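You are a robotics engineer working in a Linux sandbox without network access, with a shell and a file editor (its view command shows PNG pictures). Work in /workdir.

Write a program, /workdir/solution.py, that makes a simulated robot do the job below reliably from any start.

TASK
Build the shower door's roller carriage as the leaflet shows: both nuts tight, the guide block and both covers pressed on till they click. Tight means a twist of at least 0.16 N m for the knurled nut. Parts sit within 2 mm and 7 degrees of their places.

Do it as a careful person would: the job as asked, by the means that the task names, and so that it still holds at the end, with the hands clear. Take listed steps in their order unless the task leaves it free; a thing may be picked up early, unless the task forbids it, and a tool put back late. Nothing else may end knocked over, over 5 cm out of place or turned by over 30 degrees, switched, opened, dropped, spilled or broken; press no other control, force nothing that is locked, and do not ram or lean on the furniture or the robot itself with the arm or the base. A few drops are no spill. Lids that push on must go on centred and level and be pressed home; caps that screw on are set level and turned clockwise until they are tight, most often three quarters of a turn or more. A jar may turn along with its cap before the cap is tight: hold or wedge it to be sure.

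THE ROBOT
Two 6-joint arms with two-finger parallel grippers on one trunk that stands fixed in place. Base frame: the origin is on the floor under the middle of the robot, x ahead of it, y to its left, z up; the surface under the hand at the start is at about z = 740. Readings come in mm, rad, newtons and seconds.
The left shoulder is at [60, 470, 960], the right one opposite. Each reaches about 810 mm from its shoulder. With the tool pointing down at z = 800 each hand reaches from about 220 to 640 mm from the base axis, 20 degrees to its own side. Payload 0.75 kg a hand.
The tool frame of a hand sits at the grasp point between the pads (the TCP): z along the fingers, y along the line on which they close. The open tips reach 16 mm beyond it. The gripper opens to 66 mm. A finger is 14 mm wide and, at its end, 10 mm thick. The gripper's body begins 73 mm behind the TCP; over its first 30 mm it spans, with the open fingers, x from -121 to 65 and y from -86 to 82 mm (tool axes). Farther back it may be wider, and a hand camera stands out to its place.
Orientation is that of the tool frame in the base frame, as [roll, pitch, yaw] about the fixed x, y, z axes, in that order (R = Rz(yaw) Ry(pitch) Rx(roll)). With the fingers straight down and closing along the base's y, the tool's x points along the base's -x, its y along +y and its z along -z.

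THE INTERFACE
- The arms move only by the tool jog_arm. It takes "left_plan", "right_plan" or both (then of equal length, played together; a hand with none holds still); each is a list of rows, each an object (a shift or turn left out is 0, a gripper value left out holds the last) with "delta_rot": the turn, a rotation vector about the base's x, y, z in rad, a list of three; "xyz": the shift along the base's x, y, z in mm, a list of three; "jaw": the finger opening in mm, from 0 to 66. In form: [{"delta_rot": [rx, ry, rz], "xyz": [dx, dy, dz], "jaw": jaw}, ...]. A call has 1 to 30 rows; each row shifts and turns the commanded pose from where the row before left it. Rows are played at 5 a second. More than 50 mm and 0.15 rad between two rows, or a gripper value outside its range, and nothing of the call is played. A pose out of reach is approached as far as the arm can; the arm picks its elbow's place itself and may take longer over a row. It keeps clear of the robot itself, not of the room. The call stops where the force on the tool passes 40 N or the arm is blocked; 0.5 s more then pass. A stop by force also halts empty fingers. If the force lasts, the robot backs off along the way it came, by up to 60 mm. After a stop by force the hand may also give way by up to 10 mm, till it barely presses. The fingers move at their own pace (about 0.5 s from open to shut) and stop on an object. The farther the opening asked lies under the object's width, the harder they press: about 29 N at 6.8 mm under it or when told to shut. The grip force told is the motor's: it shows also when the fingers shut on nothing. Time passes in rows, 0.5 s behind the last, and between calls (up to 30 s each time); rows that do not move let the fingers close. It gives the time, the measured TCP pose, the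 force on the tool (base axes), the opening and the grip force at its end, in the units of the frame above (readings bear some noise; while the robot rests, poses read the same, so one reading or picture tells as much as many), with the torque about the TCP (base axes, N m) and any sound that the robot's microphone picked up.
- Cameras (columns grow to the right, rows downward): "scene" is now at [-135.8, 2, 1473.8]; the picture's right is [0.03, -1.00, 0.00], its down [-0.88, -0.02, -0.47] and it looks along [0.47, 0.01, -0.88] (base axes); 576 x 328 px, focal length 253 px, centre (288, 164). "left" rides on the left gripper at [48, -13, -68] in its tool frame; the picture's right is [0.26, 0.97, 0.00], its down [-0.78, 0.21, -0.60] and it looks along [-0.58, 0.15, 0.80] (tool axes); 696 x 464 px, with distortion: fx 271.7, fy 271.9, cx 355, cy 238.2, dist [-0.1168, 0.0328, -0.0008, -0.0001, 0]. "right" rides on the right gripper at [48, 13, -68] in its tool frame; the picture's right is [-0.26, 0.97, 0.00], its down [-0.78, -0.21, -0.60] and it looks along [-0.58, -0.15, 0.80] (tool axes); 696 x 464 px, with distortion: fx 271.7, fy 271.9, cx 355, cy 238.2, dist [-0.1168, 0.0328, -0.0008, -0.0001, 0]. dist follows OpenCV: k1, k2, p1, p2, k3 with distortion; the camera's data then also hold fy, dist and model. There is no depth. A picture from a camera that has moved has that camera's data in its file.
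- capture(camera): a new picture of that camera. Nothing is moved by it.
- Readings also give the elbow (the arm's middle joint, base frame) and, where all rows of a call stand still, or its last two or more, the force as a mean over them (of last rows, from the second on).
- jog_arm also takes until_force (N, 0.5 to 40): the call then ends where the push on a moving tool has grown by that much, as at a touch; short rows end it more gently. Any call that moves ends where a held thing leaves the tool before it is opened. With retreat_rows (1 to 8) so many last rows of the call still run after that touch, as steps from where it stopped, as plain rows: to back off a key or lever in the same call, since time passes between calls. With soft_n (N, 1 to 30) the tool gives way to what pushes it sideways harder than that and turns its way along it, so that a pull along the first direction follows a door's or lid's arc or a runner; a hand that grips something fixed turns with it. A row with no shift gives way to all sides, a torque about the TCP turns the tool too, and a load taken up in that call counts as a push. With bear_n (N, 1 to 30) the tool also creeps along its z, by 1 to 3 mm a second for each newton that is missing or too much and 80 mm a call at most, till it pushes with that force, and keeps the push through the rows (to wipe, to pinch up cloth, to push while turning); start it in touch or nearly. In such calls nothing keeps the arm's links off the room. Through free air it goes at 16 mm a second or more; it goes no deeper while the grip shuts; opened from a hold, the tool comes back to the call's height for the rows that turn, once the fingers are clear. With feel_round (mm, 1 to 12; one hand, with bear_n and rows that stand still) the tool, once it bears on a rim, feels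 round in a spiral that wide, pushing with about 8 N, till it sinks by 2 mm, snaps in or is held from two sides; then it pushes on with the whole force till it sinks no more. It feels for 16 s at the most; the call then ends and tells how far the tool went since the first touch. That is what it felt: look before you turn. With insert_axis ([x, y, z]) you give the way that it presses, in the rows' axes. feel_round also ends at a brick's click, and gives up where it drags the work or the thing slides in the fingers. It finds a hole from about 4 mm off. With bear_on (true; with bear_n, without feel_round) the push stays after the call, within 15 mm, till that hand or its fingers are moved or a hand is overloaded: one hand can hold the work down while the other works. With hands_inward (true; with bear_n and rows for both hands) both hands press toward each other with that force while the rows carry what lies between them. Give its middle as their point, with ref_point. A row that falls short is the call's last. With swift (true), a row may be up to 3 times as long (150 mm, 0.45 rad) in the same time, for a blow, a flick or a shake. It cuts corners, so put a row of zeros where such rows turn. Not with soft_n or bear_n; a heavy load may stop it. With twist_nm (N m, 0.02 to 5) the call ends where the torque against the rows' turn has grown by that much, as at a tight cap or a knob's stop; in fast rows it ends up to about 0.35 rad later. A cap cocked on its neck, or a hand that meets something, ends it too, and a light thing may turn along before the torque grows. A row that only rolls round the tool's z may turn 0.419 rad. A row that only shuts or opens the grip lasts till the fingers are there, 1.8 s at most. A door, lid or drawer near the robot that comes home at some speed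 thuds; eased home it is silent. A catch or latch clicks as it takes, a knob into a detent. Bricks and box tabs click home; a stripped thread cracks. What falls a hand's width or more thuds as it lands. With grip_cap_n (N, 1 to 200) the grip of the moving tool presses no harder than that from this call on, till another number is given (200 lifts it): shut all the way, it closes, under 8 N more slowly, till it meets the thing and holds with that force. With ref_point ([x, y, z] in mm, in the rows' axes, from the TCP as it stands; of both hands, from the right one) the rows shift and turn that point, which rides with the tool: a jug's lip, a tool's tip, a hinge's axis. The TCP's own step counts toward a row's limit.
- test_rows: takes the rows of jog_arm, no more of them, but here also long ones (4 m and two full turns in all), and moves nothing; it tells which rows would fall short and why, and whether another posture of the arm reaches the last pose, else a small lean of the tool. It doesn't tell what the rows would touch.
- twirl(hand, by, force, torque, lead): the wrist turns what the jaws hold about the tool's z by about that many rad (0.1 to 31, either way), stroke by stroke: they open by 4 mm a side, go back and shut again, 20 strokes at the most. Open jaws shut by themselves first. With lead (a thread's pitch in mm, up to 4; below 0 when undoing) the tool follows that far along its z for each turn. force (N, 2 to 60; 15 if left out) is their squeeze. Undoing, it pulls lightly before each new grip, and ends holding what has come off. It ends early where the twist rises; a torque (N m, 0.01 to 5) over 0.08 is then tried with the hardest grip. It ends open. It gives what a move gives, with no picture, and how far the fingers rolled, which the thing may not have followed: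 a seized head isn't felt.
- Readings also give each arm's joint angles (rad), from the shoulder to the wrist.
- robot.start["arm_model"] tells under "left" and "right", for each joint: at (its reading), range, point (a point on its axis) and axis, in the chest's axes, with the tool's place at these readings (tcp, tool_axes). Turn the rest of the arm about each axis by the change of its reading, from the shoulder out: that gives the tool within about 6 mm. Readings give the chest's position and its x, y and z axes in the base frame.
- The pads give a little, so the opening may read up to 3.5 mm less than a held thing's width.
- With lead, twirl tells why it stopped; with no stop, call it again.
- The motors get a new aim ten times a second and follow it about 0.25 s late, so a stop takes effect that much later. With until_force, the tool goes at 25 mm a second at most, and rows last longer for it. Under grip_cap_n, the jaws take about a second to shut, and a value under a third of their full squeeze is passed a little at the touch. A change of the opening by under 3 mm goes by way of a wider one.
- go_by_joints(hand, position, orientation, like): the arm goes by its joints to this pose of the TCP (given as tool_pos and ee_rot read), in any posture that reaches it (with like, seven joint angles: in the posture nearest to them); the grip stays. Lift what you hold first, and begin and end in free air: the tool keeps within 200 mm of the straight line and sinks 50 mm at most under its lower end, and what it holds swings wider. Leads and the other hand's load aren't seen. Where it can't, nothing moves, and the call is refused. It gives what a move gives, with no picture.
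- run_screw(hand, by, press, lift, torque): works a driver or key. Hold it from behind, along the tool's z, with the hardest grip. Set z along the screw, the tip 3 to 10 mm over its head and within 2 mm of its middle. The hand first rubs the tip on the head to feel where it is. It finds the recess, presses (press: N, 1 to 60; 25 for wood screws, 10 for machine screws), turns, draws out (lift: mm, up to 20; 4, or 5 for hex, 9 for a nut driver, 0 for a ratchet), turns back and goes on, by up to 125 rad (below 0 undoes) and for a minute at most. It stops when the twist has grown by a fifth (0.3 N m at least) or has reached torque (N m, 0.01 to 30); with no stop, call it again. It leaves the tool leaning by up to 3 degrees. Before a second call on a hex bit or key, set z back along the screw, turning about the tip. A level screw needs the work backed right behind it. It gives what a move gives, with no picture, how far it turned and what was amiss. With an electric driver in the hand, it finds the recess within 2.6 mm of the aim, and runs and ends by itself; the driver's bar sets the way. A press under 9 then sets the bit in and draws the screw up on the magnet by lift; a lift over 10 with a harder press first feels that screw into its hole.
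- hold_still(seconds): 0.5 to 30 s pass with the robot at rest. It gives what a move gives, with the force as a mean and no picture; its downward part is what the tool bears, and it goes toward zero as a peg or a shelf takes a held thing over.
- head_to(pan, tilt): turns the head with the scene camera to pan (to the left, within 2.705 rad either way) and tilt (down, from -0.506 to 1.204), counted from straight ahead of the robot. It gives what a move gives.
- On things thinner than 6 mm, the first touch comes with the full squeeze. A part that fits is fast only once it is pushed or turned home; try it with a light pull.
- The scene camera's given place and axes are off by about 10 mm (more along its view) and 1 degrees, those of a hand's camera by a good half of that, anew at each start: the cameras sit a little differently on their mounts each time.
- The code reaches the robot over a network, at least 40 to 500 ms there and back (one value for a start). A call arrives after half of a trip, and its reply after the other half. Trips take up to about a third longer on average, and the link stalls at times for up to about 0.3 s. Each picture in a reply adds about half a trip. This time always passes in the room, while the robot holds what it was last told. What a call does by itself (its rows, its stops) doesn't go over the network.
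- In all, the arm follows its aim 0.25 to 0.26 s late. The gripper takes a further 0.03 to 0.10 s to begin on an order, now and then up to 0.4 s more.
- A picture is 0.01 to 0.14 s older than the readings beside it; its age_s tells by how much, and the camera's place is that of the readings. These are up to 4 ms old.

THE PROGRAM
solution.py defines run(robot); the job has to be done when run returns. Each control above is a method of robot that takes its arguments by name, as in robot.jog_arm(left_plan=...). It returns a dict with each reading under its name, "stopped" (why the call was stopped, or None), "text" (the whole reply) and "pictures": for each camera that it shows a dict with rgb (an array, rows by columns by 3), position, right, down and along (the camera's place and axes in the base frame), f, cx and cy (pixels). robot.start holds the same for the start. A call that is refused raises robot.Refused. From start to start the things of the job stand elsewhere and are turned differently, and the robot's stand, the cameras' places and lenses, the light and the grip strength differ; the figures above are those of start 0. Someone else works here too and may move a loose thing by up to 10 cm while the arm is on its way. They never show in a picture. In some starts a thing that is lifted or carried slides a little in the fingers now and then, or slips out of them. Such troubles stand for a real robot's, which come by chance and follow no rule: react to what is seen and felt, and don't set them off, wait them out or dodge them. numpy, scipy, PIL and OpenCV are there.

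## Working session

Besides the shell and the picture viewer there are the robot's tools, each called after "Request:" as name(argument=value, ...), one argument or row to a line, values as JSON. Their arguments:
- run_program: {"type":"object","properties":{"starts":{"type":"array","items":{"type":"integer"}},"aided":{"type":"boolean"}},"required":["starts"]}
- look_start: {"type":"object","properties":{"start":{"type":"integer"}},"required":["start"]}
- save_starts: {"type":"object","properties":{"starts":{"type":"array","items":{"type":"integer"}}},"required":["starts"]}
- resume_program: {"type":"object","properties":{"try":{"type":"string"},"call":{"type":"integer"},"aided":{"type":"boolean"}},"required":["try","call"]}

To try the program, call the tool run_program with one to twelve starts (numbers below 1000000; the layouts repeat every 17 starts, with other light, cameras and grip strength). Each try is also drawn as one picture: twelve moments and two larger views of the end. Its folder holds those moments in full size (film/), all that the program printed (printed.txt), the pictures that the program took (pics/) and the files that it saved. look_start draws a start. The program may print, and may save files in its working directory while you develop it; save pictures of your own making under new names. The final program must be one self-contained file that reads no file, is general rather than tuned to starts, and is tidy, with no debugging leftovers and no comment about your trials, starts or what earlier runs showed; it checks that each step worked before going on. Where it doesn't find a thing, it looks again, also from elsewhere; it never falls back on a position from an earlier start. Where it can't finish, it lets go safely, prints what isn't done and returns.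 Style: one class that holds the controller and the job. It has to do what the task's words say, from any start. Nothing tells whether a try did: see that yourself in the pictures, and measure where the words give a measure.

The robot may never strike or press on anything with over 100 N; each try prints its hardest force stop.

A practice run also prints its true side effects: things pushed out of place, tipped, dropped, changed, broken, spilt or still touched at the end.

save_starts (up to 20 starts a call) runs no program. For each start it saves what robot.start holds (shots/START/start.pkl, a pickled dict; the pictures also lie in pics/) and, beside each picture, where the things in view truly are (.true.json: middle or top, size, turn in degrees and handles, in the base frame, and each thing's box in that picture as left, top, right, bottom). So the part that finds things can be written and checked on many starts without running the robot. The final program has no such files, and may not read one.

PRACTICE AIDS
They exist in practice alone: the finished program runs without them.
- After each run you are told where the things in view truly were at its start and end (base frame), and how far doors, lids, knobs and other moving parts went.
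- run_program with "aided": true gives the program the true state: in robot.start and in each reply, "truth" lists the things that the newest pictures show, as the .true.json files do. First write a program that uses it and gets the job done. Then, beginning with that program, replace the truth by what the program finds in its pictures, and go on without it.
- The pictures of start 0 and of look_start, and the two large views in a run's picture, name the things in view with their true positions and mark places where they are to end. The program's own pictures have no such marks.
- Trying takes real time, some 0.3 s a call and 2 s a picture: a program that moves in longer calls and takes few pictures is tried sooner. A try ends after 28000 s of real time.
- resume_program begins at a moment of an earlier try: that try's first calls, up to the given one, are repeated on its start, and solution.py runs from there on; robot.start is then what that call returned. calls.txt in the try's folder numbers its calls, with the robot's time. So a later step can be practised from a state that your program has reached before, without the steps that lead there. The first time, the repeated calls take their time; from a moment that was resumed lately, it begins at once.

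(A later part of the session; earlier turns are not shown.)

```bash
cd /workdir/dev; sed -n 1,420p p3_job.py
```

```text
class Unfinished(Exception):
    """A step that could not be done."""


class CarriageBuilder:
    """Drives both arms and builds the carriage."""

    def __init__(self, robot):
        self.robot = robot
        self.arms = [SimpleNamespace(hand=hand, mount=drawn_mount(hand), model=np.zeros(15),
                                     sag=SAG.copy(), adrift=True, held=None) for hand in HANDS]
        self.clicked = False
        self.take_readings(robot.start)
        for arm in self.arms:
            arm.command = arm.read
        self.plate = None
        self.leaflet = pose_of((2 * WORK_AREA[0][1], 0.0, TABLE))
        self.front = None
        self.last_seen = None
        self.dropped = set()
        self.loose = []
        self.fitted = []
        self.sightings = []

    # ------------------------------------------------------------ the arms' model

    def take_readings(self, reply):
        self.reply = reply
        heard = str(reply.get("heard"))
        self.clicked = (self.clicked or "snap" in heard or "click" in heard) and "pop" not in heard
        for arm in self.arms:
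            axes = Rotation.from_euler("xyz", reply[f"{arm.hand}_ee_rot"]).as_matrix()
            arm.read = pose_of(reply[f"{arm.hand}_tool_pos"], axes)
            arm.q = inverse(arm.hand, arm.read)
            arm.opening = reply[f"{arm.hand}_width"]
            arm.twist = reply[f"{arm.hand}_moment"][2]

    def tool(self, arm, q=None, model=None):
        """The true pose of the tool at these joint readings."""
        q, model = arm.q if q is None else q, arm.model if model is None else model
        return nudged(forward(arm.hand, q + model[:6]), model[6:9])

    def tip(self, arm):
        """Where the held part's foot is, or else the TCP."""
        return (self.tool(arm) @ arm.held.pose if arm.held else self.tool(arm))[:3, 3]

    def camera(self, arm, q, model=None):
        model = arm.model if model is None else model
        return self.tool(arm, q, model) @ nudged(np.eye(4), model[9:]) @ arm.mount

    def joints(self, arm, pose):
        """The joint readings at which the tool truly has this pose."""
        return inverse(arm.hand, nudged(pose, -arm.model[6:9])) - arm.model[:6]

    def reaches(self, arm, pose):
        q = self.joints(arm, pose)
        stretch = np.linalg.norm(wrist_of(arm.hand, nudged(pose, -arm.model[6:9])))
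        return (240.0 < stretch < REACH - 3.0 and q[1] < 1.15 and q[2] > 0.4 and abs(q[3]) < 1.2
                and 0.3 < q[4] < 2.1 and abs(q[5]) < 2.8)

    def within_reach(self, arm, pose):
        """The pose, drawn level towards the shoulder as far as the arm needs."""
        wrist = wrist_of(arm.hand, nudged(pose, -arm.model[6:9]))
        out = np.hypot(*wrist[:2])
        room = np.clip(out, 200.0, np.sqrt(REACH ** 2 - wrist[2] ** 2))
        return nudged(pose, np.r_[wrist[:2] * (room / out - 1), 0.0])

    def outward(self, arm, pose):
        return heading(pose[:3, 3] - SHOULDER[arm.hand])

    def load(self, arm, force):
        """What the joints' commands must gain for the tool to push down with this force."""
        return force * jacobian(arm.hand, arm.q + arm.model[:6])[2] * -1e-3 / STIFFNESS

    # ------------------------------------------------------------ moving

    def commanded(self, arm):
        return inverse(arm.hand, arm.command)

    def play(self, arm, commands, jaw=None, rest=3, most_turn=0.145):
        """Sends the arm through these commanded joint angles and lets it rest for some rows.

        Tells whether it was stopped on the way.
        """
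        rows = []
        for command in commands + commands[-1:] * rest:
            pose = forward(arm.hand, command)
            step = difference(pose, arm.command)
            count = int(max(np.linalg.norm(step[:3]) / 48.0, np.linalg.norm(step[3:]) / most_turn)) + 1
            rows += [{"xyz": list(step[:3] / count), "delta_rot": list(step[3:] / count)}] * count
            arm.command = pose
        if jaw is not None:
            rows = [dict(row, jaw=float(np.clip(jaw, 0.0, OPEN))) for row in rows]
        for first in range(0, len(rows), 30):
            self.take_readings(self.robot.jog_arm(**{f"{arm.hand}_plan": rows[first:first + 30]}))
            if self.reply["stopped"] or "out of reach" in self.reply["text"]:
                arm.command, arm.adrift = arm.read, True
                self.anchor(arm)
                return True
        return False

    def anchor(self, arm):
        """Sets the command to where the arm is, if it is not known exactly."""
        if arm.adrift:
            pose, angles = arm.read, self.reply[f"{arm.hand}_joint angles"]
            try:
                self.take_readings(self.robot.go_by_joints(
                    hand=arm.hand, position=list(pose[:3, 3]), like=angles,
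                    orientation=list(Rotation.from_matrix(pose[:3, :3]).as_euler("xyz"))))
            except self.robot.Refused:
                return
            arm.command, arm.adrift = pose, False

    def follow(self, arm, poses, jaw=None, pace=40.0, free=True):
        """Moves the tool along straight lines, leading each joint by what its friction takes.

        Tells whether it was stopped on the way.
        """
        command, at, commands = self.commanded(arm), arm.q, []
        start, origin = self.tool(arm), arm.q
        run = np.zeros(6)
        for pose in poses:
            goal = self.joints(arm, pose)
            step = difference(pose, start)
            count = int(max(np.linalg.norm(step[:3]) / pace, np.abs(goal - origin).max() / 0.12,
                            np.linalg.norm(step[3:]) / 0.12)) + 1
            for share in np.arange(1, count + 1) / count:
                axes = self.tool(arm, origin + share * (goal - origin))[:3, :3]
                q = self.joints(arm, pose_of(start[:3, 3] + share * step[:3], axes))
                moving = np.abs(q - at) > JOINT_STEP
                if not commands:
                    commands.append(np.where(moving, self.edge_of_slip(arm, q > at), command))
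                run = np.where(moving, np.where(run * (q - at) > 0, run, 0.0) + q - at, run)
                command = np.where(moving, q + arm.sag + np.sign(q - at) * FRICTION, command)
                at = np.where(moving, q, at)
                commands.append(command)
            start, origin = pose, goal
        stopped = self.play(arm, commands, jaw)
        if free and not stopped:
            arm.sag += 0.5 * np.where(np.abs(run) > 0.015, np.clip(at - arm.q, -0.03, 0.03), 0.0)
        return stopped

    def edge_of_slip(self, arm, rising):
        """The commands at which the joints are just about to turn up or down."""
        command, rest = self.commanded(arm), arm.q + arm.sag
        return np.where(rising, np.maximum(command, rest + 0.75 * FRICTION),
                        np.minimum(command, rest - 0.75 * FRICTION))

    def ease(self, arm, points, force=0.0):
        """Moves the tip through these nearby points by the shoulder and the wrist alone,
        and then pushes down."""
        used = [1, 3, 4]
        slope = jacobian(arm.hand, arm.q + arm.model[:6])
        slope = slope[:3] + np.cross(slope[3:].T, self.tip(arm) - self.tool(arm)[:3, 3]).T
        at, lead, commands = arm.q, np.zeros(6), []
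        for point in points:
            q = arm.q.copy()
            q[used] += np.linalg.solve(slope[:, used], point - self.tip(arm))
            moving = np.abs(q - at) > JOINT_STEP
            lead, at = np.where(moving, np.sign(q - at) * FRICTION, lead), np.where(moving, q, at)
            commands.append(at + arm.sag + lead)
        if force:
            commands += [commands[-1] + self.load(arm, share * force) for share in (0.0, 0.33, 0.67, 1.0)]
        self.play(arm, commands)
        if not force:
            arm.sag += 0.3 * np.clip(at - arm.q, -0.008, 0.008)

    def settle(self, arm, point, sideways, upright):
        """Corrects until the tip is this near to the point, sideways and in height."""
        for _ in range(4):
            off = self.tip(arm) - point
            if np.hypot(*off[:2]) < sideways and abs(off[2]) < upright:
                return
            self.ease(arm, [point + off[2] * UP if abs(off[2]) < upright else point])

    def press(self, arm, tool, force):
        """Pushes down with this force towards a tool pose just below."""
        lead = np.clip(self.load(arm, 1.0) * STIFFNESS / 0.1, -1.0, 1.0) * FRICTION
        start, end = self.commanded(arm), self.joints(arm, tool) + arm.sag + lead + self.load(arm, force)
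        count = int(np.abs(end - start).max() / 0.012) + 1
        self.play(arm, [start + (end - start) * share for share in np.arange(1, count + 1) / count])

    def roll(self, arm, angles, pace):
        """Turns the last joint through these angles, counted from where it is commanded."""
        command = self.commanded(arm)
        self.play(arm, [command + angle * np.eye(6)[5] for angle in angles], rest=2, most_turn=pace)

    def set_jaw(self, arm, opening):
        self.play(arm, [self.commanded(arm)], opening, rest=2)

    def travel(self, arm, pose, height, jaw=None):
        """Goes up to this height of the TCP, across, and down to the pose."""
        for other in self.arms:
            if other is not arm:
                self.park(other)
        self.anchor(arm)
        for _ in range(3):
            here, held = self.tool(arm), arm.held
            if min(here[0, 3], pose[0, 3]) < SLAB_FRONT + 65.0:
                height = max(height, SLAB_TOP + 36.0)
            way = [self.within_reach(arm, raised(end, height - end[2, 3]))
                   for end in (here, pose) if end[2, 3] < height - 3.0]
            stopped = self.follow(arm, way + [self.within_reach(arm, pose)], jaw, 20.0 if held else 40.0)
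            if not stopped or distance(self.tool(arm), pose) < 25.0 or held and not self.holds(arm):
                return
            height += 25.0

    def park(self, arm):
        rest = pose_of((340.0, np.sign(SHOULDER[arm.hand][1]) * 420.0, 1000.0), pointing_down(0.0))
        for _ in range(3):
            here = self.tool(arm)
            if distance(here, rest) < 40.0 and here[2, 3] > 960.0:
                return
            self.anchor(arm)
            self.follow(arm, [self.within_reach(arm, raised(here, max(0.0, 880.0 - here[2, 3]))), rest])

    # ------------------------------------------------------------ seeing

    def look(self, arm, measure=False):
        """A view by this hand's camera; it can also measure how a held part sits in the fingers."""
        picture = self.robot.capture(camera=arm.hand)["pictures"][arm.hand]
        view = SimpleNamespace(
            arm=arm, q=arm.q, opening=arm.opening, image=np.float32(picture["rgb"]), dist=picture["dist"],
            focal=np.array([picture["f"], picture["fy"]]), centre=np.array([picture["cx"], picture["cy"]]))
        self.prepare(view)
        if measure:
            self.measure_held(view)
        if arm.held:
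            mask_cylinder(view, self.tool(arm) @ arm.held.pose, extent(arm.held.kind) + 1.5,
                          PARTS[arm.held.kind].height)
        return view

    def prepare(self, view):
        """Gives a view its pose, masks the fingers in it and evens out its brightness."""
        view.pose = view.arm.mount
        view.free = np.pad(np.ones(np.array(view.image.shape[:2]) - 6, np.float32), 3)
        for hull in FINGER_HULLS:
            for side in (-1, 1):
                mask_out(view, finger_points(hull, view.opening, side))
        view.pose = self.camera(view.arm, view.q)
        wood = wood_colour(view)
        view.image, view.wood = view.image * (150.0 / wood.mean()), wood * (150.0 / wood.mean())
        return view

    def measure_mount(self, arm, views):
        """Finds where the camera truly sits on the hand from the fingers' edges."""
        doubt = np.array([6.0, 6.0, 6.0, 0.008, 0.008, 0.008])
        bare = [SimpleNamespace(**{**vars(view), "pose": arm.mount, "free": np.ones_like(view.free)})
                for view in views]
        steps = np.arange(-18.0, 18.1, 1.5)
        shifts = grid(steps, steps, steps).reshape(-1, 3)
        scores = sum(shift_scores(view, finger_outline(view.opening), np.eye(4), shifts, True)
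                     for view in bare)
        start = pose_of(shifts[scores.argmax()])
        information, pull = np.diag(doubt ** -2.0), np.zeros(6)
        for view in bare:
            fit = fit_outline(view, lambda eye: finger_outline(view.opening), np.eye(4), doubt,
                              (6, 4, 2, 2), start, rising=True)
            if fit.match > 0.5:
                information += fit.information
                pull += fit.information @ difference(fit.pose, np.eye(4))
        arm.mount = np.linalg.inv(nudged(np.eye(4), np.linalg.solve(information, pull))) @ arm.mount

    def measure_held(self, view):
        held, tool = view.arm.held, self.tool(view.arm, view.q)
        local = SimpleNamespace(**{**vars(view), "pose": np.linalg.inv(tool) @ view.pose})
        outline, guess = part_outline(held.kind), held.pose
        steps = np.arange(-4.0, 4.1, 0.5)
        shifts = grid(steps, [-0.5, 0.0, 0.5], steps).reshape(-1, 3)
        scores = shift_scores(local, outline(apply(np.linalg.inv(guess), local.pose[:3, 3])), guess, shifts)
        start = nudged(guess, shifts[np.argmax(scores * (1 - 0.01 * np.linalg.norm(shifts, axis=1)))])
        fit = fit_outline(local, outline, guess, (2.0, 0.5, 0.1, 0.005, 0.005, 0.02), (4, 3, 2, 2), start)
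        if fit.match > 0.4:
            held.pose = fit.pose
        return fit

    def view_of(self, arm, target, yaw, lean, away):
        """Goes where the camera sees the target above the fingertips, and looks.

        The yaw is counted from the way the arm reaches out.
        """
        axes = pointing_down(self.outward(arm, target) + yaw, lean)
        seen = apply(pose_of(rotation=axes) @ arm.mount, away * np.array([0.0, -0.34, 0.94]))
        pose = pose_of(target[:3, 3] - seen, axes)
        back = max(0.0, 20.0 - self.off_leaflet(apply(pose, hand_points(OPEN))).min())
        self.travel(arm, nudged(pose, -back * self.leaflet[:3, 0]), 850.0, None if arm.held else OPEN)
        return self.look(arm)

    def sweep(self, arm, spots, yaw=0.0, height=930.0):
        """Views of this arm's half of the table."""
        side = np.sign(SHOULDER[arm.hand][1])
        for i, (x, y, lean) in enumerate(spots):
            pose = pose_of((x, side * y, height), pointing_down(side * yaw, lean))
            self.travel(arm, pose, min(height, 880.0), jaw=(OPEN, 25.0, OPEN)[min(i, 2)])
            yield self.look(arm)

    def nearest_arm(self, pose):
        return min(self.arms, key=lambda arm: distance(pose_of(SHOULDER[arm.hand]), pose))

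    def plate_outline(self, rough=False):
        fitted = [(part.kind, part.place, part.foot) for part in self.fitted]
        return plate_outline(fitted, peg=not rough and not fitted)

    def fit_plate(self, view, guess, rough=False):
        """The plate near the guess, or None. Rough allows for a poor model of the arm."""
        doubt = (10.0, 10.0, 10.0, 0.06, 0.06, 0.1) if rough else (3.0, 3.0, 0.7, 0.003, 0.003, 0.05)
        fit = fit_outline(view, self.plate_outline(rough), guess, doubt, (8, 6, 4, 2.5, 2, 2))
        return fit if fit.seen > (0.3 if rough else 0.12) and fit.match > 0.42 else None

    def spot_plate(self, view, axle=None):
        """Measures the plate near its known place, or turned about an axle; gives its pose as seen, or None."""
        known = self.plate.pose
        turned = [known @ pose_of(rotation=rot_z(yaw)) for yaw in np.arange(-4, 5) * 0.025]
        guesses = [known, best_shift([view], self.plate_outline(), turned, 9.6)]
        if axle:
            pivot = pose_of((*axle, 0.0))
            turned = [guesses[1] @ pivot @ pose_of(rotation=rot_z(yaw)) @ np.linalg.inv(pivot)
                      for yaw in np.arange(-70, 10) * 0.02]
            guesses.append(best_shift([view], self.plate_outline(), turned, 1.6))
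        fits = [fit for fit in (self.fit_plate(view, guess) for guess in guesses) if fit]
        if not fits:
            return None
        pose = max(fits, key=lambda fit: fit.match).pose
        self.plate.pose = level(pose)
        return pose

    def search_plate(self, view, rough):
        """The plate anywhere in the view, turned the way in which its peg shows best."""
        mark = part_outline("block") if self.fitted else peg_outline
        spot = pose_of((*PEG, PLATE_TOP)) if self.fitted else np.eye(4)
        for guess in find_plate(view):
            ways = [guess, guess @ pose_of(rotation=rot_z(np.pi))]
            fits = [fit for fit in (self.fit_plate(view, way, rough) for way in ways) if fit]
            if fits:
                fit = max(fits, key=lambda fit: fit.match)
                ways = [fit.pose, fit.pose @ pose_of(rotation=rot_z(np.pi))]
                matches = [fit_outline(view, mark, way @ spot, [0.3] * 3 + [0.001] * 3, (1.5,)).match
                           for way in ways]
                fit.pose, fit.sure = ways[np.argmax(matches)], abs(matches[0] - matches[1])
                return fit
        return None

    def recover_plate(self, arm):
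        """Looks round for the plate when it is not where it was."""
        for yaw, away in ((0.0, 240.0), (0.9, 240.0), (-0.9, 240.0), (0.4, 300.0), (-0.4, 300.0), (1.7, 200.0)):
            view = self.view_of(arm, self.plate.pose, yaw, 0.0, away)
            fit = self.search_plate(view, rough=False)
            if fit and fit.seen > 0.5 and fit.sure > 0.15:
                self.plate.pose = level(fit.pose)
                return
            if self.spot_plate(view) is not None:
                return
        raise Unfinished("the plate was not found again")

    def spot_part(self, view, part, reach):
        """Measures a part near its known place; tells whether it is there."""
        if part.kind == "plate":
            found = self.spot_plate(view) is not None
            part.pose = self.on_plate(part.place, 0.0)
            return found
        fit = fit_part(view, part.kind, part.pose, reach, sink=0.03)
        if fit.seen < 0.45 or fit.match < 0.36:
            return False
        part.pose = level(fit.pose, part.pose[2, 3])
        return bool(part.place) or part.kind not in STEPS or fit.match > 0.75 or looks_like(view, part.kind, fit.pose)

    def note_parts(self, view):
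        """Adds the parts that show in a view to the list of loose parts; gives (fit, part) pairs."""
        noted = []
        for fit in find_parts(view):
            if min(self.off_plate(fit.pose[:3, 3]), self.off_leaflet(fit.pose[:3, 3])) < 12.0:
                continue
            part = next((part for part in self.loose
                         if part.kind == fit.kind and distance(part.pose, fit.pose) < 25.0), None)
            if part is None:
                part = SimpleNamespace(kind=fit.kind, place=None, evidence=0.0)
                self.loose.append(part)
            if part.evidence == 0.0:
                part.pose = level(fit.pose)
            away = np.linalg.norm(fit.pose[:3, 3] - view.pose[:3, 3])
            part.evidence += (fit.match - 0.4) * min(1.25, 250.0 / away)
            noted.append((fit, part))
        return noted

    def found(self, kinds=PARTS):
        """The loose parts of these kinds that have been seen well, the surest first."""
        parts = sorted((part for part in self.loose if part.evidence > FOUND), key=lambda part: -part.evidence)
        return [part for i, part in enumerate(parts) if part.kind in kinds
                and all(distance(part.pose, surer.pose) > 18.0 for surer in parts[:i])]

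    def search_views(self):
        """Views around where a part was last seen, and then of the whole table from several sides."""
        if self.last_seen is not None:
            near, self.last_seen = self.last_seen, None
            for yaw, away in ((0.0, 230.0), (1.0, 230.0), (-1.0, 230.0), (2.0, 200.0), (-2.0, 200.0)):
                yield self.view_of(self.nearest_arm(near), near, yaw, 0.0, away)
        for yaw, height in ((-0.7, 900.0), (0.6, 900.0), (-1.5, 880.0)):
            for arm in self.arms:
                yield from self.sweep(arm, SURVEY, yaw, height)

    def strays(self, view, kind):
        """The spots in a view, apart from the known things, where a part of this kind may rest in any posture."""
        rest = SimpleNamespace(**{**vars(view), "free": view.free.copy()})
        for x, y, radius, top in self.obstacles(evidence=2.5 * FOUND):
            mask_cylinder(rest, pose_of((x, y, TABLE)), radius + 3.0, top + 2.0)
        corners = np.array([(-1, -1), (1, -1), (1, 1), (-1, 1)])
        for ends in zip(corners, np.roll(corners, 1, 0)):
            mask_out(rest, apply(self.plate.pose, [(*(end * np.add(PLATE_HALF, out)), z) for end in ends
                                                   for out, z in ((-4.0, PLATE_TOP), (3.0, PLATE_TOP), (3.0, 0.0))]))
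        for spot in find_things(rest):
            off = self.off_plate(spot[:3, 3])
            if spot[0, 3] > SLAB_FRONT - 20.0 and self.off_leaflet(spot[:3, 3]) > 3.0:
                fit = best(fit_postures([view], postures(kind), raised(spot, PLATE_TOP * (off < 0.0))))
                if fit.match > 0.42:
                    yield level(pose_of(fit.pose[:3, 3]), fit.pose[2, 3])

    def identify(self, spot, kind):
        """Looks at a spot from three sides, and lists the part of this kind, or other, that rests there."""
```

```bash
cd /workdir/dev; sed -n 420,800p p3_job.py
```

```text
        """Looks at a spot from three sides, and lists the part of this kind, or other, that rests there."""
        views = [self.view_of(self.nearest_arm(spot), spot, yaw, 0.0, 170.0) for yaw in (-1.7, 0.0, 1.7)]
        fit = max(fit_postures(views, sorted({*postures(kind), *STEPS}), spot),
                  key=lambda fit: fit.score + 40.0 * (fit.kind in postures(kind)))
        if fit.score > 10.0:
            self.forget(fit.pose)
            self.loose.append(SimpleNamespace(kind=fit.kind, place=None, pose=fit.pose, evidence=STUDIED))

    def forget(self, spot):
        self.loose = [part for part in self.loose if distance(part.pose, spot) > 18.0]

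    def search_parts(self, kind, count):
        """Looks round until so many loose parts of this kind are known, upright or not.

        Once a part of this kind has been dropped, one that seems upright may be upside down.
        """
        views, spots, tried = self.search_views(), iter(()), []
        while True:
            for part in self.found([kind]):
                if kind in self.dropped and part.evidence < STUDIED:
                    part.evidence += STUDIED
                    self.identify(part.pose, kind)
            if len(self.found(postures(kind))) >= count:
                return
            spot = next(spots, None)
            if spot is None:
                view = next(views, None)
                if view is None:
                    raise Unfinished(f"a {kind} was not found")
                self.note_parts(view)
                spots = self.strays(view, kind)
            elif all(distance(spot, other) > 20.0 for other in tried):
                tried.append(spot)
                self.identify(spot, kind)

    # ------------------------------------------------------------ calibration and survey

    def add_sighting(self, view, fit, thing):
        """Keeps a fit, in the camera's own axes, for the calibration."""
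        information = fit.information.copy()
        if thing.kind != "plate":
            information[3:], information[:, 3:] = 0.0, 0.0
        ray = fit.pose[:3, 3] - view.pose[:3, 3]
        floor = np.diag([0.7, 0.7, 0.7, 0.018, 0.018, 0.004] if thing.kind == "plate" else [0.3] * 6) ** 2
        floor[:3, :3] += np.outer(ray, ray) * (0.003 if thing.kind == "plate" else 0.02) ** 2
        information = information @ np.linalg.inv(np.eye(6) + floor @ information)
        axes = np.kron(np.eye(2), view.pose[:3, :3])
        self.sightings.append(SimpleNamespace(
            arm=view.arm, q=view.q, thing=thing, pose=np.linalg.inv(view.pose) @ fit.pose,
            information=axes.T @ information @ axes))

    def calibrate(self):
        """Fits both arms' models and the things' places to all sightings."""
        things = list({id(seen.thing): seen.thing for seen in self.sightings}.values())
        column = {id(arm): 15 * i for i, arm in enumerate(self.arms)}
        column.update({id(thing): 30 + 3 * i for i, thing in enumerate(things)})
        prior = np.r_[MODEL_DOUBT, MODEL_DOUBT, np.tile((100.0, 100.0, 1.0), len(things))] ** -2.0
        for scale in (40.0, 15.0, 6.0, 3.0, 3.0, 3.0):
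            normal = np.diag(prior)
            pull = -prior * np.r_[self.arms[0].model, self.arms[1].model, np.zeros(3 * len(things))]
            for seen in self.sightings:
                arm, first = seen.arm, column[id(seen.thing)]
                camera = self.camera(arm, seen.q)
                pose = camera @ seen.pose
                slope = np.zeros((6, len(prior)))
                for i, step in enumerate(1e-3 * np.diag(MODEL_DOUBT)):
                    moved = self.camera(arm, seen.q, arm.model + step) @ seen.pose
                    slope[:, column[id(arm)] + i] = difference(moved, pose) / step[i]
                slope[(0, 1, 5), (first, first + 1, first + 2)] = -1.0
                miss = difference(seen.thing.pose, pose)
                miss[5] = wrap(miss[5], np.pi)
                axes = np.kron(np.eye(2), camera[:3, :3])
                weight = axes @ seen.information @ axes.T
                seen.miss = np.sqrt(abs(miss @ weight @ miss))
                weight /= 1 + (seen.miss / scale) ** 2
                normal += slope.T @ weight @ slope
                pull += slope.T @ weight @ miss
            step = np.linalg.solve(normal, pull)
            for arm in self.arms:
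                arm.model = arm.model + step[column[id(arm)]:][:15]
            for thing in things:
                x, y, yaw = step[column[id(thing)]:][:3]
                thing.pose = nudged(thing.pose, (x, y, 0.0, 0.0, 0.0, yaw))

    def study_plate(self, arm):
        """Looks at the plate from several sides, which shows how the arm's readings are off."""
        views, count = [], 0
        for yaw, lean, away in ((-1.7, 0.0, 220.0), (-0.9, 0.0, 190.0), (-0.3, -0.25, 200.0),
                                (0.3, 0.25, 200.0), (0.9, 0.0, 190.0), (1.7, 0.0, 220.0),
                                (0.5, 0.0, 260.0), (-0.5, 0.1, 260.0)):
            views.append(self.view_of(arm, self.plate.pose, yaw, lean, away))
            fit = self.search_plate(views[-1], rough=True)
            if fit and distance(fit.pose, self.plate.pose) < 70.0:
                self.plate.votes += fit.sure * np.sign(fit.pose[:3, 0] @ self.plate.pose[:3, 0])
                self.add_sighting(views[-1], fit, self.plate)
                self.calibrate()
                count += 1
            if count >= 5 and len(views) >= 6:
                break
        return views

    def survey(self):
        """Calibrates the cameras and the arms, and finds the plate and the parts."""
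        views = []
        for arm in self.arms:
            own = list(self.sweep(arm, SURVEY))
            self.measure_mount(arm, own)
            views += [self.prepare(view) for view in own]
        fits = [fit for fit in (self.search_plate(view, rough=True) for view in views) if fit]
        if not fits:
            fits = islice(filter(None, (self.search_plate(view, rough=True) for view in self.search_views())), 1)
        fit = max(fits, key=lambda fit: fit.seen * fit.match, default=None)
        if fit is None:
            raise Unfinished("the plate was not found")
        self.plate = SimpleNamespace(kind="plate", pose=level(fit.pose), votes=0.0)
        near_views = [view for arm in self.arms[::-1] for view in self.study_plate(arm)]
        if self.plate.votes < 0:
            self.plate.pose = self.plate.pose @ pose_of(rotation=rot_z(np.pi))
        for view in views + near_views:
            view.pose = self.camera(view.arm, view.q)
        self.leaflet = find_leaflet(views)
        self.map_parts(views, near_views)
        nearest = min(part.pose[0, 3] for part in self.loose + [self.plate]
                      if part is self.plate or part.evidence > 0.5)
        self.front = max(nearest + 10.0, SLAB_FRONT + 90.0)

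    def map_parts(self, views, near_views):
        """Finds the parts in the views, and calibrates on them too."""
        for view in views:
            for fit, part in self.note_parts(view):
                self.add_sighting(view, fit, part)
        self.calibrate()
        for reach in (8.0, 3.2):
            self.sightings = [seen for seen in self.sightings if seen.thing is self.plate]
            for view in views + near_views:
                view.pose = self.camera(view.arm, view.q)
                for part in self.found():
                    if distance(part.pose, view.pose) < 260.0:
                        fit = fit_part(view, part.kind, part.pose, reach, sink=3.0)
                        if fit.seen > 0.7 and fit.match > 0.55 and looks_like(view, part.kind, fit.pose):
                            self.add_sighting(view, fit, part)
            self.calibrate()

    # ------------------------------------------------------------ planning

    def on_plate(self, place, height):
        return self.plate.pose @ pose_of((*place, height))

    def off_plate(self, points, plate=None):
        """How far these points lie outside the plate, seen from above."""
        local = apply(np.linalg.inv(self.plate.pose if plate is None else plate), points)
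        return (np.abs(local[..., :2]) - PLATE_HALF).max(-1)

    def off_leaflet(self, points):
        """How far these points lie before, beside or above the leaflet."""
        behind, along, height = np.moveaxis(apply(np.linalg.inv(self.leaflet), points), -1, 0)
        before = height * np.sin(LEAFLET_LEAN) - behind * np.cos(LEAFLET_LEAN)
        return np.max([before, np.abs(along) - LEAFLET_HALF - 10.0, height - LEAFLET_TOP], axis=0)

    def open_places(self, kind):
        done = [part.place for part in self.fitted if part.kind == kind and part.home]
        return [place for place in places_for(kind) if place not in done]

    def obstacles(self, ignore=None, evidence=FOUND):
        """What stands on the table besides this part, as rows of x, y, radius and top height."""
        posts = [(place, 5.0, AXLE_TOP) for place in AXLES] + [(PEG, 6.0, PEG_TOP)]
        posts += [(part.place, extent(part.kind), part.foot + PARTS[part.kind].height) for part in self.fitted]
        rows = [(*self.on_plate(place, 0.0)[:2, 3], radius, top) for place, radius, top in posts
                if ignore is None or place != ignore.place]
        rows += [(*part.pose[:2, 3], extent(part.kind), PARTS[part.kind].height)
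                 for part in self.found() if part is not ignore and part.evidence > evidence]
        return np.array(rows)

    def clearance(self, points, obstacles):
        """The least gap between these points and the obstacles, the plate, the slab or the leaflet."""
        height = points[:, 2] - TABLE
        beside = np.linalg.norm(points[:, None, :2] - obstacles[:, :2], axis=-1) - obstacles[:, 2]
        return min(np.maximum(beside, height[:, None] - obstacles[:, 3]).min(), off_slab(points),
                   np.maximum(self.off_plate(points), height - PLATE_TOP + 6.0).min(),
                   self.off_leaflet(points).min() - 10.0)

    def room(self, spots, part):
        """How much room is left around a part that is put at these spots."""
        obstacles = self.obstacles(part)
        beside = np.linalg.norm(spots[:, None, :2] - obstacles[:, :2], axis=-1) - obstacles[:, 2]
        return np.min([beside.min(1), self.off_plate(spots), self.off_leaflet(spots) - 30.0], axis=0) - extent(part.kind)

    def rate_grasp(self, arm, part, yaw, lean, obstacles):
        """How well the hand gets at a part in this way; None if the arm does not reach."""
        tool = grasp_pose(part.kind, part.pose, yaw, lean)
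        if not self.reaches(arm, tool):
            return None
        points = apply(tool, hand_points(gap_for(part.kind)))
        gap = min(self.clearance(points, obstacles), apply(tool, BODY)[:, 2].min() - TABLE - 5.0)
        score = -0.8 * abs(wrap(yaw - self.outward(arm, part.pose)))
        if part.place and part.kind != "plate":
            if not self.reaches(arm, grasp_pose(part.kind, self.lookout(part.kind, part.place, yaw), yaw, lean)):
                return None
            score += 2.0 * abs(np.sin(yaw - heading(self.plate.pose[:, 0])))
            score += 0.3 * min(0.0, off_slab(points - 25.0 * UP) - 5.0)
        else:
            gap = min(gap, self.clearance(apply(drawn_back(tool, 30.0), hand_points(OPEN)), obstacles))
        score += min(gap, 5.0) + 0.3 * min(gap, 14.0)
        return SimpleNamespace(arm=arm, part=part, yaw=yaw, lean=lean, gap=gap, score=score)

    def best_grasp(self, arm, part, lean=0.0):
        """The best way in which this hand gets at a part, or None."""
        sides, obstacles = PARTS[part.kind].sides, self.obstacles(part)
        yaws = (heading(part.pose[:, 0]) + np.arange(sides) * 2 * np.pi / sides if sides
                else self.outward(arm, part.pose) + np.arange(-11, 12) * np.pi / 12)
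        for skews in ((0.0,), (-0.25, 0.25), (-0.5, 0.5))[:3 if sides == 4 and not part.place else 1]:
            grasps = (self.rate_grasp(arm, part, yaw + skew, lean, obstacles) for yaw in yaws for skew in skews)
            grasp = best(grasp for grasp in grasps if grasp and grasp.gap > 0.5)
            if grasp:
                grasp.score -= 10.0 * abs(skews[0])
                return grasp
        return None

    def plan_put_down(self, arm, part, lean, takers, ignore=None):
        """How this hand sets a part down at a free spot that one of the takers reaches upright."""
        spots = grid(np.arange(self.front, 530.0, 12.0), np.arange(-300.0, 301.0, 12.0), [TABLE]).reshape(-1, 3)
        out = {each.hand: np.linalg.norm(spots[:, :2] - SHOULDER[each.hand][:2], axis=1) for each in self.arms}
        lying = PARTS[part.kind].sides == 2
        reach = REACH - (70.0 if lying else 15.0)
        room, spare = self.room(spots, ignore or part), reach - np.min([out[each.hand] for each in takers], axis=0)
        usable = (room > 15.0) & (spare > 0.0) & (out[arm.hand] < REACH - 12.0 + 185.0 * abs(np.sin(lean)))
        merit = (0.2 * np.minimum(room, 45.0) + 0.05 * np.minimum(spare, 30.0)
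                 - 0.008 * np.linalg.norm(spots - part.pose[:3, 3], axis=1))
        puts = []
        for index in sorted(np.flatnonzero(usable), key=lambda i: -merit[i])[:160:4]:
            yaw = self.outward(arm, pose_of(spots[index])) + (np.pi / 2 if lying else 2.5 * (lean < 0))
            there = SimpleNamespace(kind=part.kind, place=None, pose=pose_of(spots[index], rot_z(yaw)))
            put = self.best_grasp(arm, there, lean)
            if put:
                put.score += merit[index]
                puts.append(put)
            if len(puts) == 3:
                break
        return best(puts)

    def plan_relay(self, part, takers):
        """How to bring a part within the upright reach of one of the takers, or None."""
        plans = []
        for arm in self.arms:
            for lean in LEANS:
                grasp = self.best_grasp(arm, part, lean)
                put = grasp and self.plan_put_down(arm, part, lean, takers)
                if put:
                    plans.append(SimpleNamespace(grasp=grasp, put=put, score=grasp.score + put.score - 12.0 * abs(lean)))
        return best(plans)

    def plan_turn_over(self, part, posture):
        """How to give a part the next posture by leaning the hand from one side to the other, or None.

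        What the hand's turn lacks of a quarter turn, the part tips by itself when let go.
        """
        there, plans = SimpleNamespace(kind=posture, place=None, pose=part.pose), []
        for arm, lean in product(self.arms, LEANS):
            end = min(LEANS) if lean > 0.0 else max(LEANS)
            lack = np.pi / 2 - abs(end - lean)
            if lack > (0.45 if posture in STEPS else 0.2):
                continue
            if PARTS[part.kind].sides == 2:
                yaws = heading(part.pose[:, 0]) + np.pi * np.array([lean > 0.0, lean < 0.0])
                grasp = best(self.rate_grasp(arm, part, yaw, lean, self.obstacles(part))
                             for yaw in yaws[:1 + (posture in REVERSIBLE)])
            else:
                grasp = self.best_grasp(arm, part, lean)
            put = grasp and grasp.gap > 0.5 and self.plan_put_down(arm, there, end, self.arms, part)
            if put:
                plans.append(SimpleNamespace(grasp=grasp, put=put, lack=lack,
                                             score=grasp.score + put.score - 40.0 * lack ** 2))
        return best(plans)

    def plan_righting(self, part):
        """How to turn a toppled part towards upright, or else bring it where that can be done."""
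        ways = postures(upright_kind(part.kind))
        plan = self.plan_turn_over(part, ways[ways.index(part.kind) - 1]) or self.plan_relay(part, self.arms)
        if plan is None:
            raise Unfinished(f"no hand gets at the {part.kind}")
        return plan

    def plan_step(self, kind):
        """Which part of a kind to take next and where to put it: on the plate, or else nearer to it."""
        places = self.open_places(kind)
        parts = self.found([kind])[:len(places)]
        plans, takers = [], []
        for place in places:
            there = SimpleNamespace(kind=kind, place=place, pose=self.on_plate(place, PARTS[kind].seat))
            puts = [put for put in (self.best_grasp(arm, there) for arm in self.arms) if put]
            takers += [put.arm for put in puts]
            for put in puts:
                plans += [SimpleNamespace(grasp=grasp, put=put, score=grasp.score + put.score - 8.0 * len(puts))
                          for grasp in (self.best_grasp(put.arm, part) for part in parts) if grasp]
        if takers and not plans:
            plans = [self.plan_relay(part, takers) for part in parts]
        if best(plans) is None:
            raise Unfinished(f"no hand can bring a {kind} to its place")
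        return best(plans)

    # ------------------------------------------------------------ picking up and putting down

    def holds(self, arm):
        return arm.held is not None and -5.0 < arm.opening - 2 * PARTS[arm.held.kind].radius < 2.5

    def shut_on(self, arm, part, tool):
        """Brings the open fingers to this pose around a part and shuts them; tells whether they hold it."""
        self.settle(arm, tool[:3, 3], 1.5, min(PARTS[part.kind].tips, 2.2))
        self.set_jaw(arm, 2 * PARTS[part.kind].radius - 10.0)
        arm.held = SimpleNamespace(kind=part.kind, pose=between_pads(np.linalg.inv(self.tool(arm)) @ part.pose))
        return self.holds(arm)

    def take(self, grasp):
        """Goes to a part, measures it from close by and grips it; tells whether the hand holds it."""
        arm, part, shape = grasp.arm, grasp.part, PARTS[grasp.part.kind]
        planned = heading(part.pose[:, 0])

        def tool_at(height):
            yaw = grasp.yaw + wrap(heading(part.pose[:, 0]) - planned) * bool(shape.sides)
            return drawn_back(grasp_pose(part.kind, part.pose, yaw, grasp.lean), height)

        above = shape.height - shape.tips
        clear = AXLE_TOP + TABLE - part.pose[2, 3] + 12.0 if part.place else above + 24.0
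        self.travel(arm, tool_at(clear), CRUISE, OPEN)
        view = self.look(arm)
        if not self.spot_part(view, part, 8.8):
            part.evidence, self.last_seen = 0.0, part.pose
            return False
        self.note_parts(view)
        checked = self.rate_grasp(arm, part, grasp.yaw, grasp.lean, self.obstacles(part))
        if checked and checked.gap < -1.0:
            return False
        self.follow(arm, [tool_at(above + 6.0)], gap_for(part.kind), pace=12.0)
        self.settle(arm, tool_at(above + 6.0)[:3, 3], 2.5, 5.0)
        self.follow(arm, [tool_at(0.5)], pace=6.0)
        self.spot_part(self.look(arm), part, 3.2)
        if self.shut_on(arm, part, tool_at(0.0)):
            return True
        self.let_go(arm, part.kind)
        return False

    def let_go(self, arm, kind, rise=40.0):
        """Stops pushing, opens the fingers and lifts them clear."""
        arm.held = None
        self.play(arm, [arm.q + arm.sag], rest=1)
        self.set_jaw(arm, gap_for(kind))
        if rise:
            self.follow(arm, [self.within_reach(arm, drawn_back(self.tool(arm), rise))], pace=12.0)

    def carrying(self, arm, pose, yaw):
        """The tool's pose, turned to about this yaw, that puts the held part at this pose."""
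        grip, sides = np.linalg.inv(arm.held.pose), PARTS[arm.held.kind].sides
        spin = yaw + np.pi / 2 - heading((pose @ grip)[:, 1])
        if sides:
            spin -= wrap(spin, 2 * np.pi / sides)
        return pose @ pose_of(rotation=rot_z(spin)) @ grip

    def carry(self, arm, pose, yaw):
        """Carries the held part to this pose, just high enough to clear what lies between.

        Tells whether the hand still holds it.
        """
        way = np.linspace(self.tip(arm), pose[:3, 3], 40)
        height = AXLE_TOP + 4.0 if self.off_plate(way).min() < 50.0 else PARTS["block"].height
        ends = self.tool(arm), self.carrying(arm, pose, yaw)
        hang = max(ends[0][2, 3] - way[0, 2], ends[1][2, 3] - pose[2, 3])
        height = max(height + hang, AXLE_TOP + 4.0 - min((BODY @ end[2, :3]).min() for end in ends))
        self.travel(arm, ends[1], TABLE + height + 12.0)
        return self.holds(arm)

    def pick(self, grasp):
        """Takes a loose part and lifts it; tells whether the hand holds it."""
        if not self.take(grasp):
            return False
        arm = grasp.arm
        self.forget(grasp.part.pose)
        self.follow(arm, [self.within_reach(arm, drawn_back(self.tool(arm), 30.0))], pace=12.0)
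        return self.holds(arm)

    def put_down(self, put):
        """Sets the held part down on the table, unless the spot turns out to be taken."""
```

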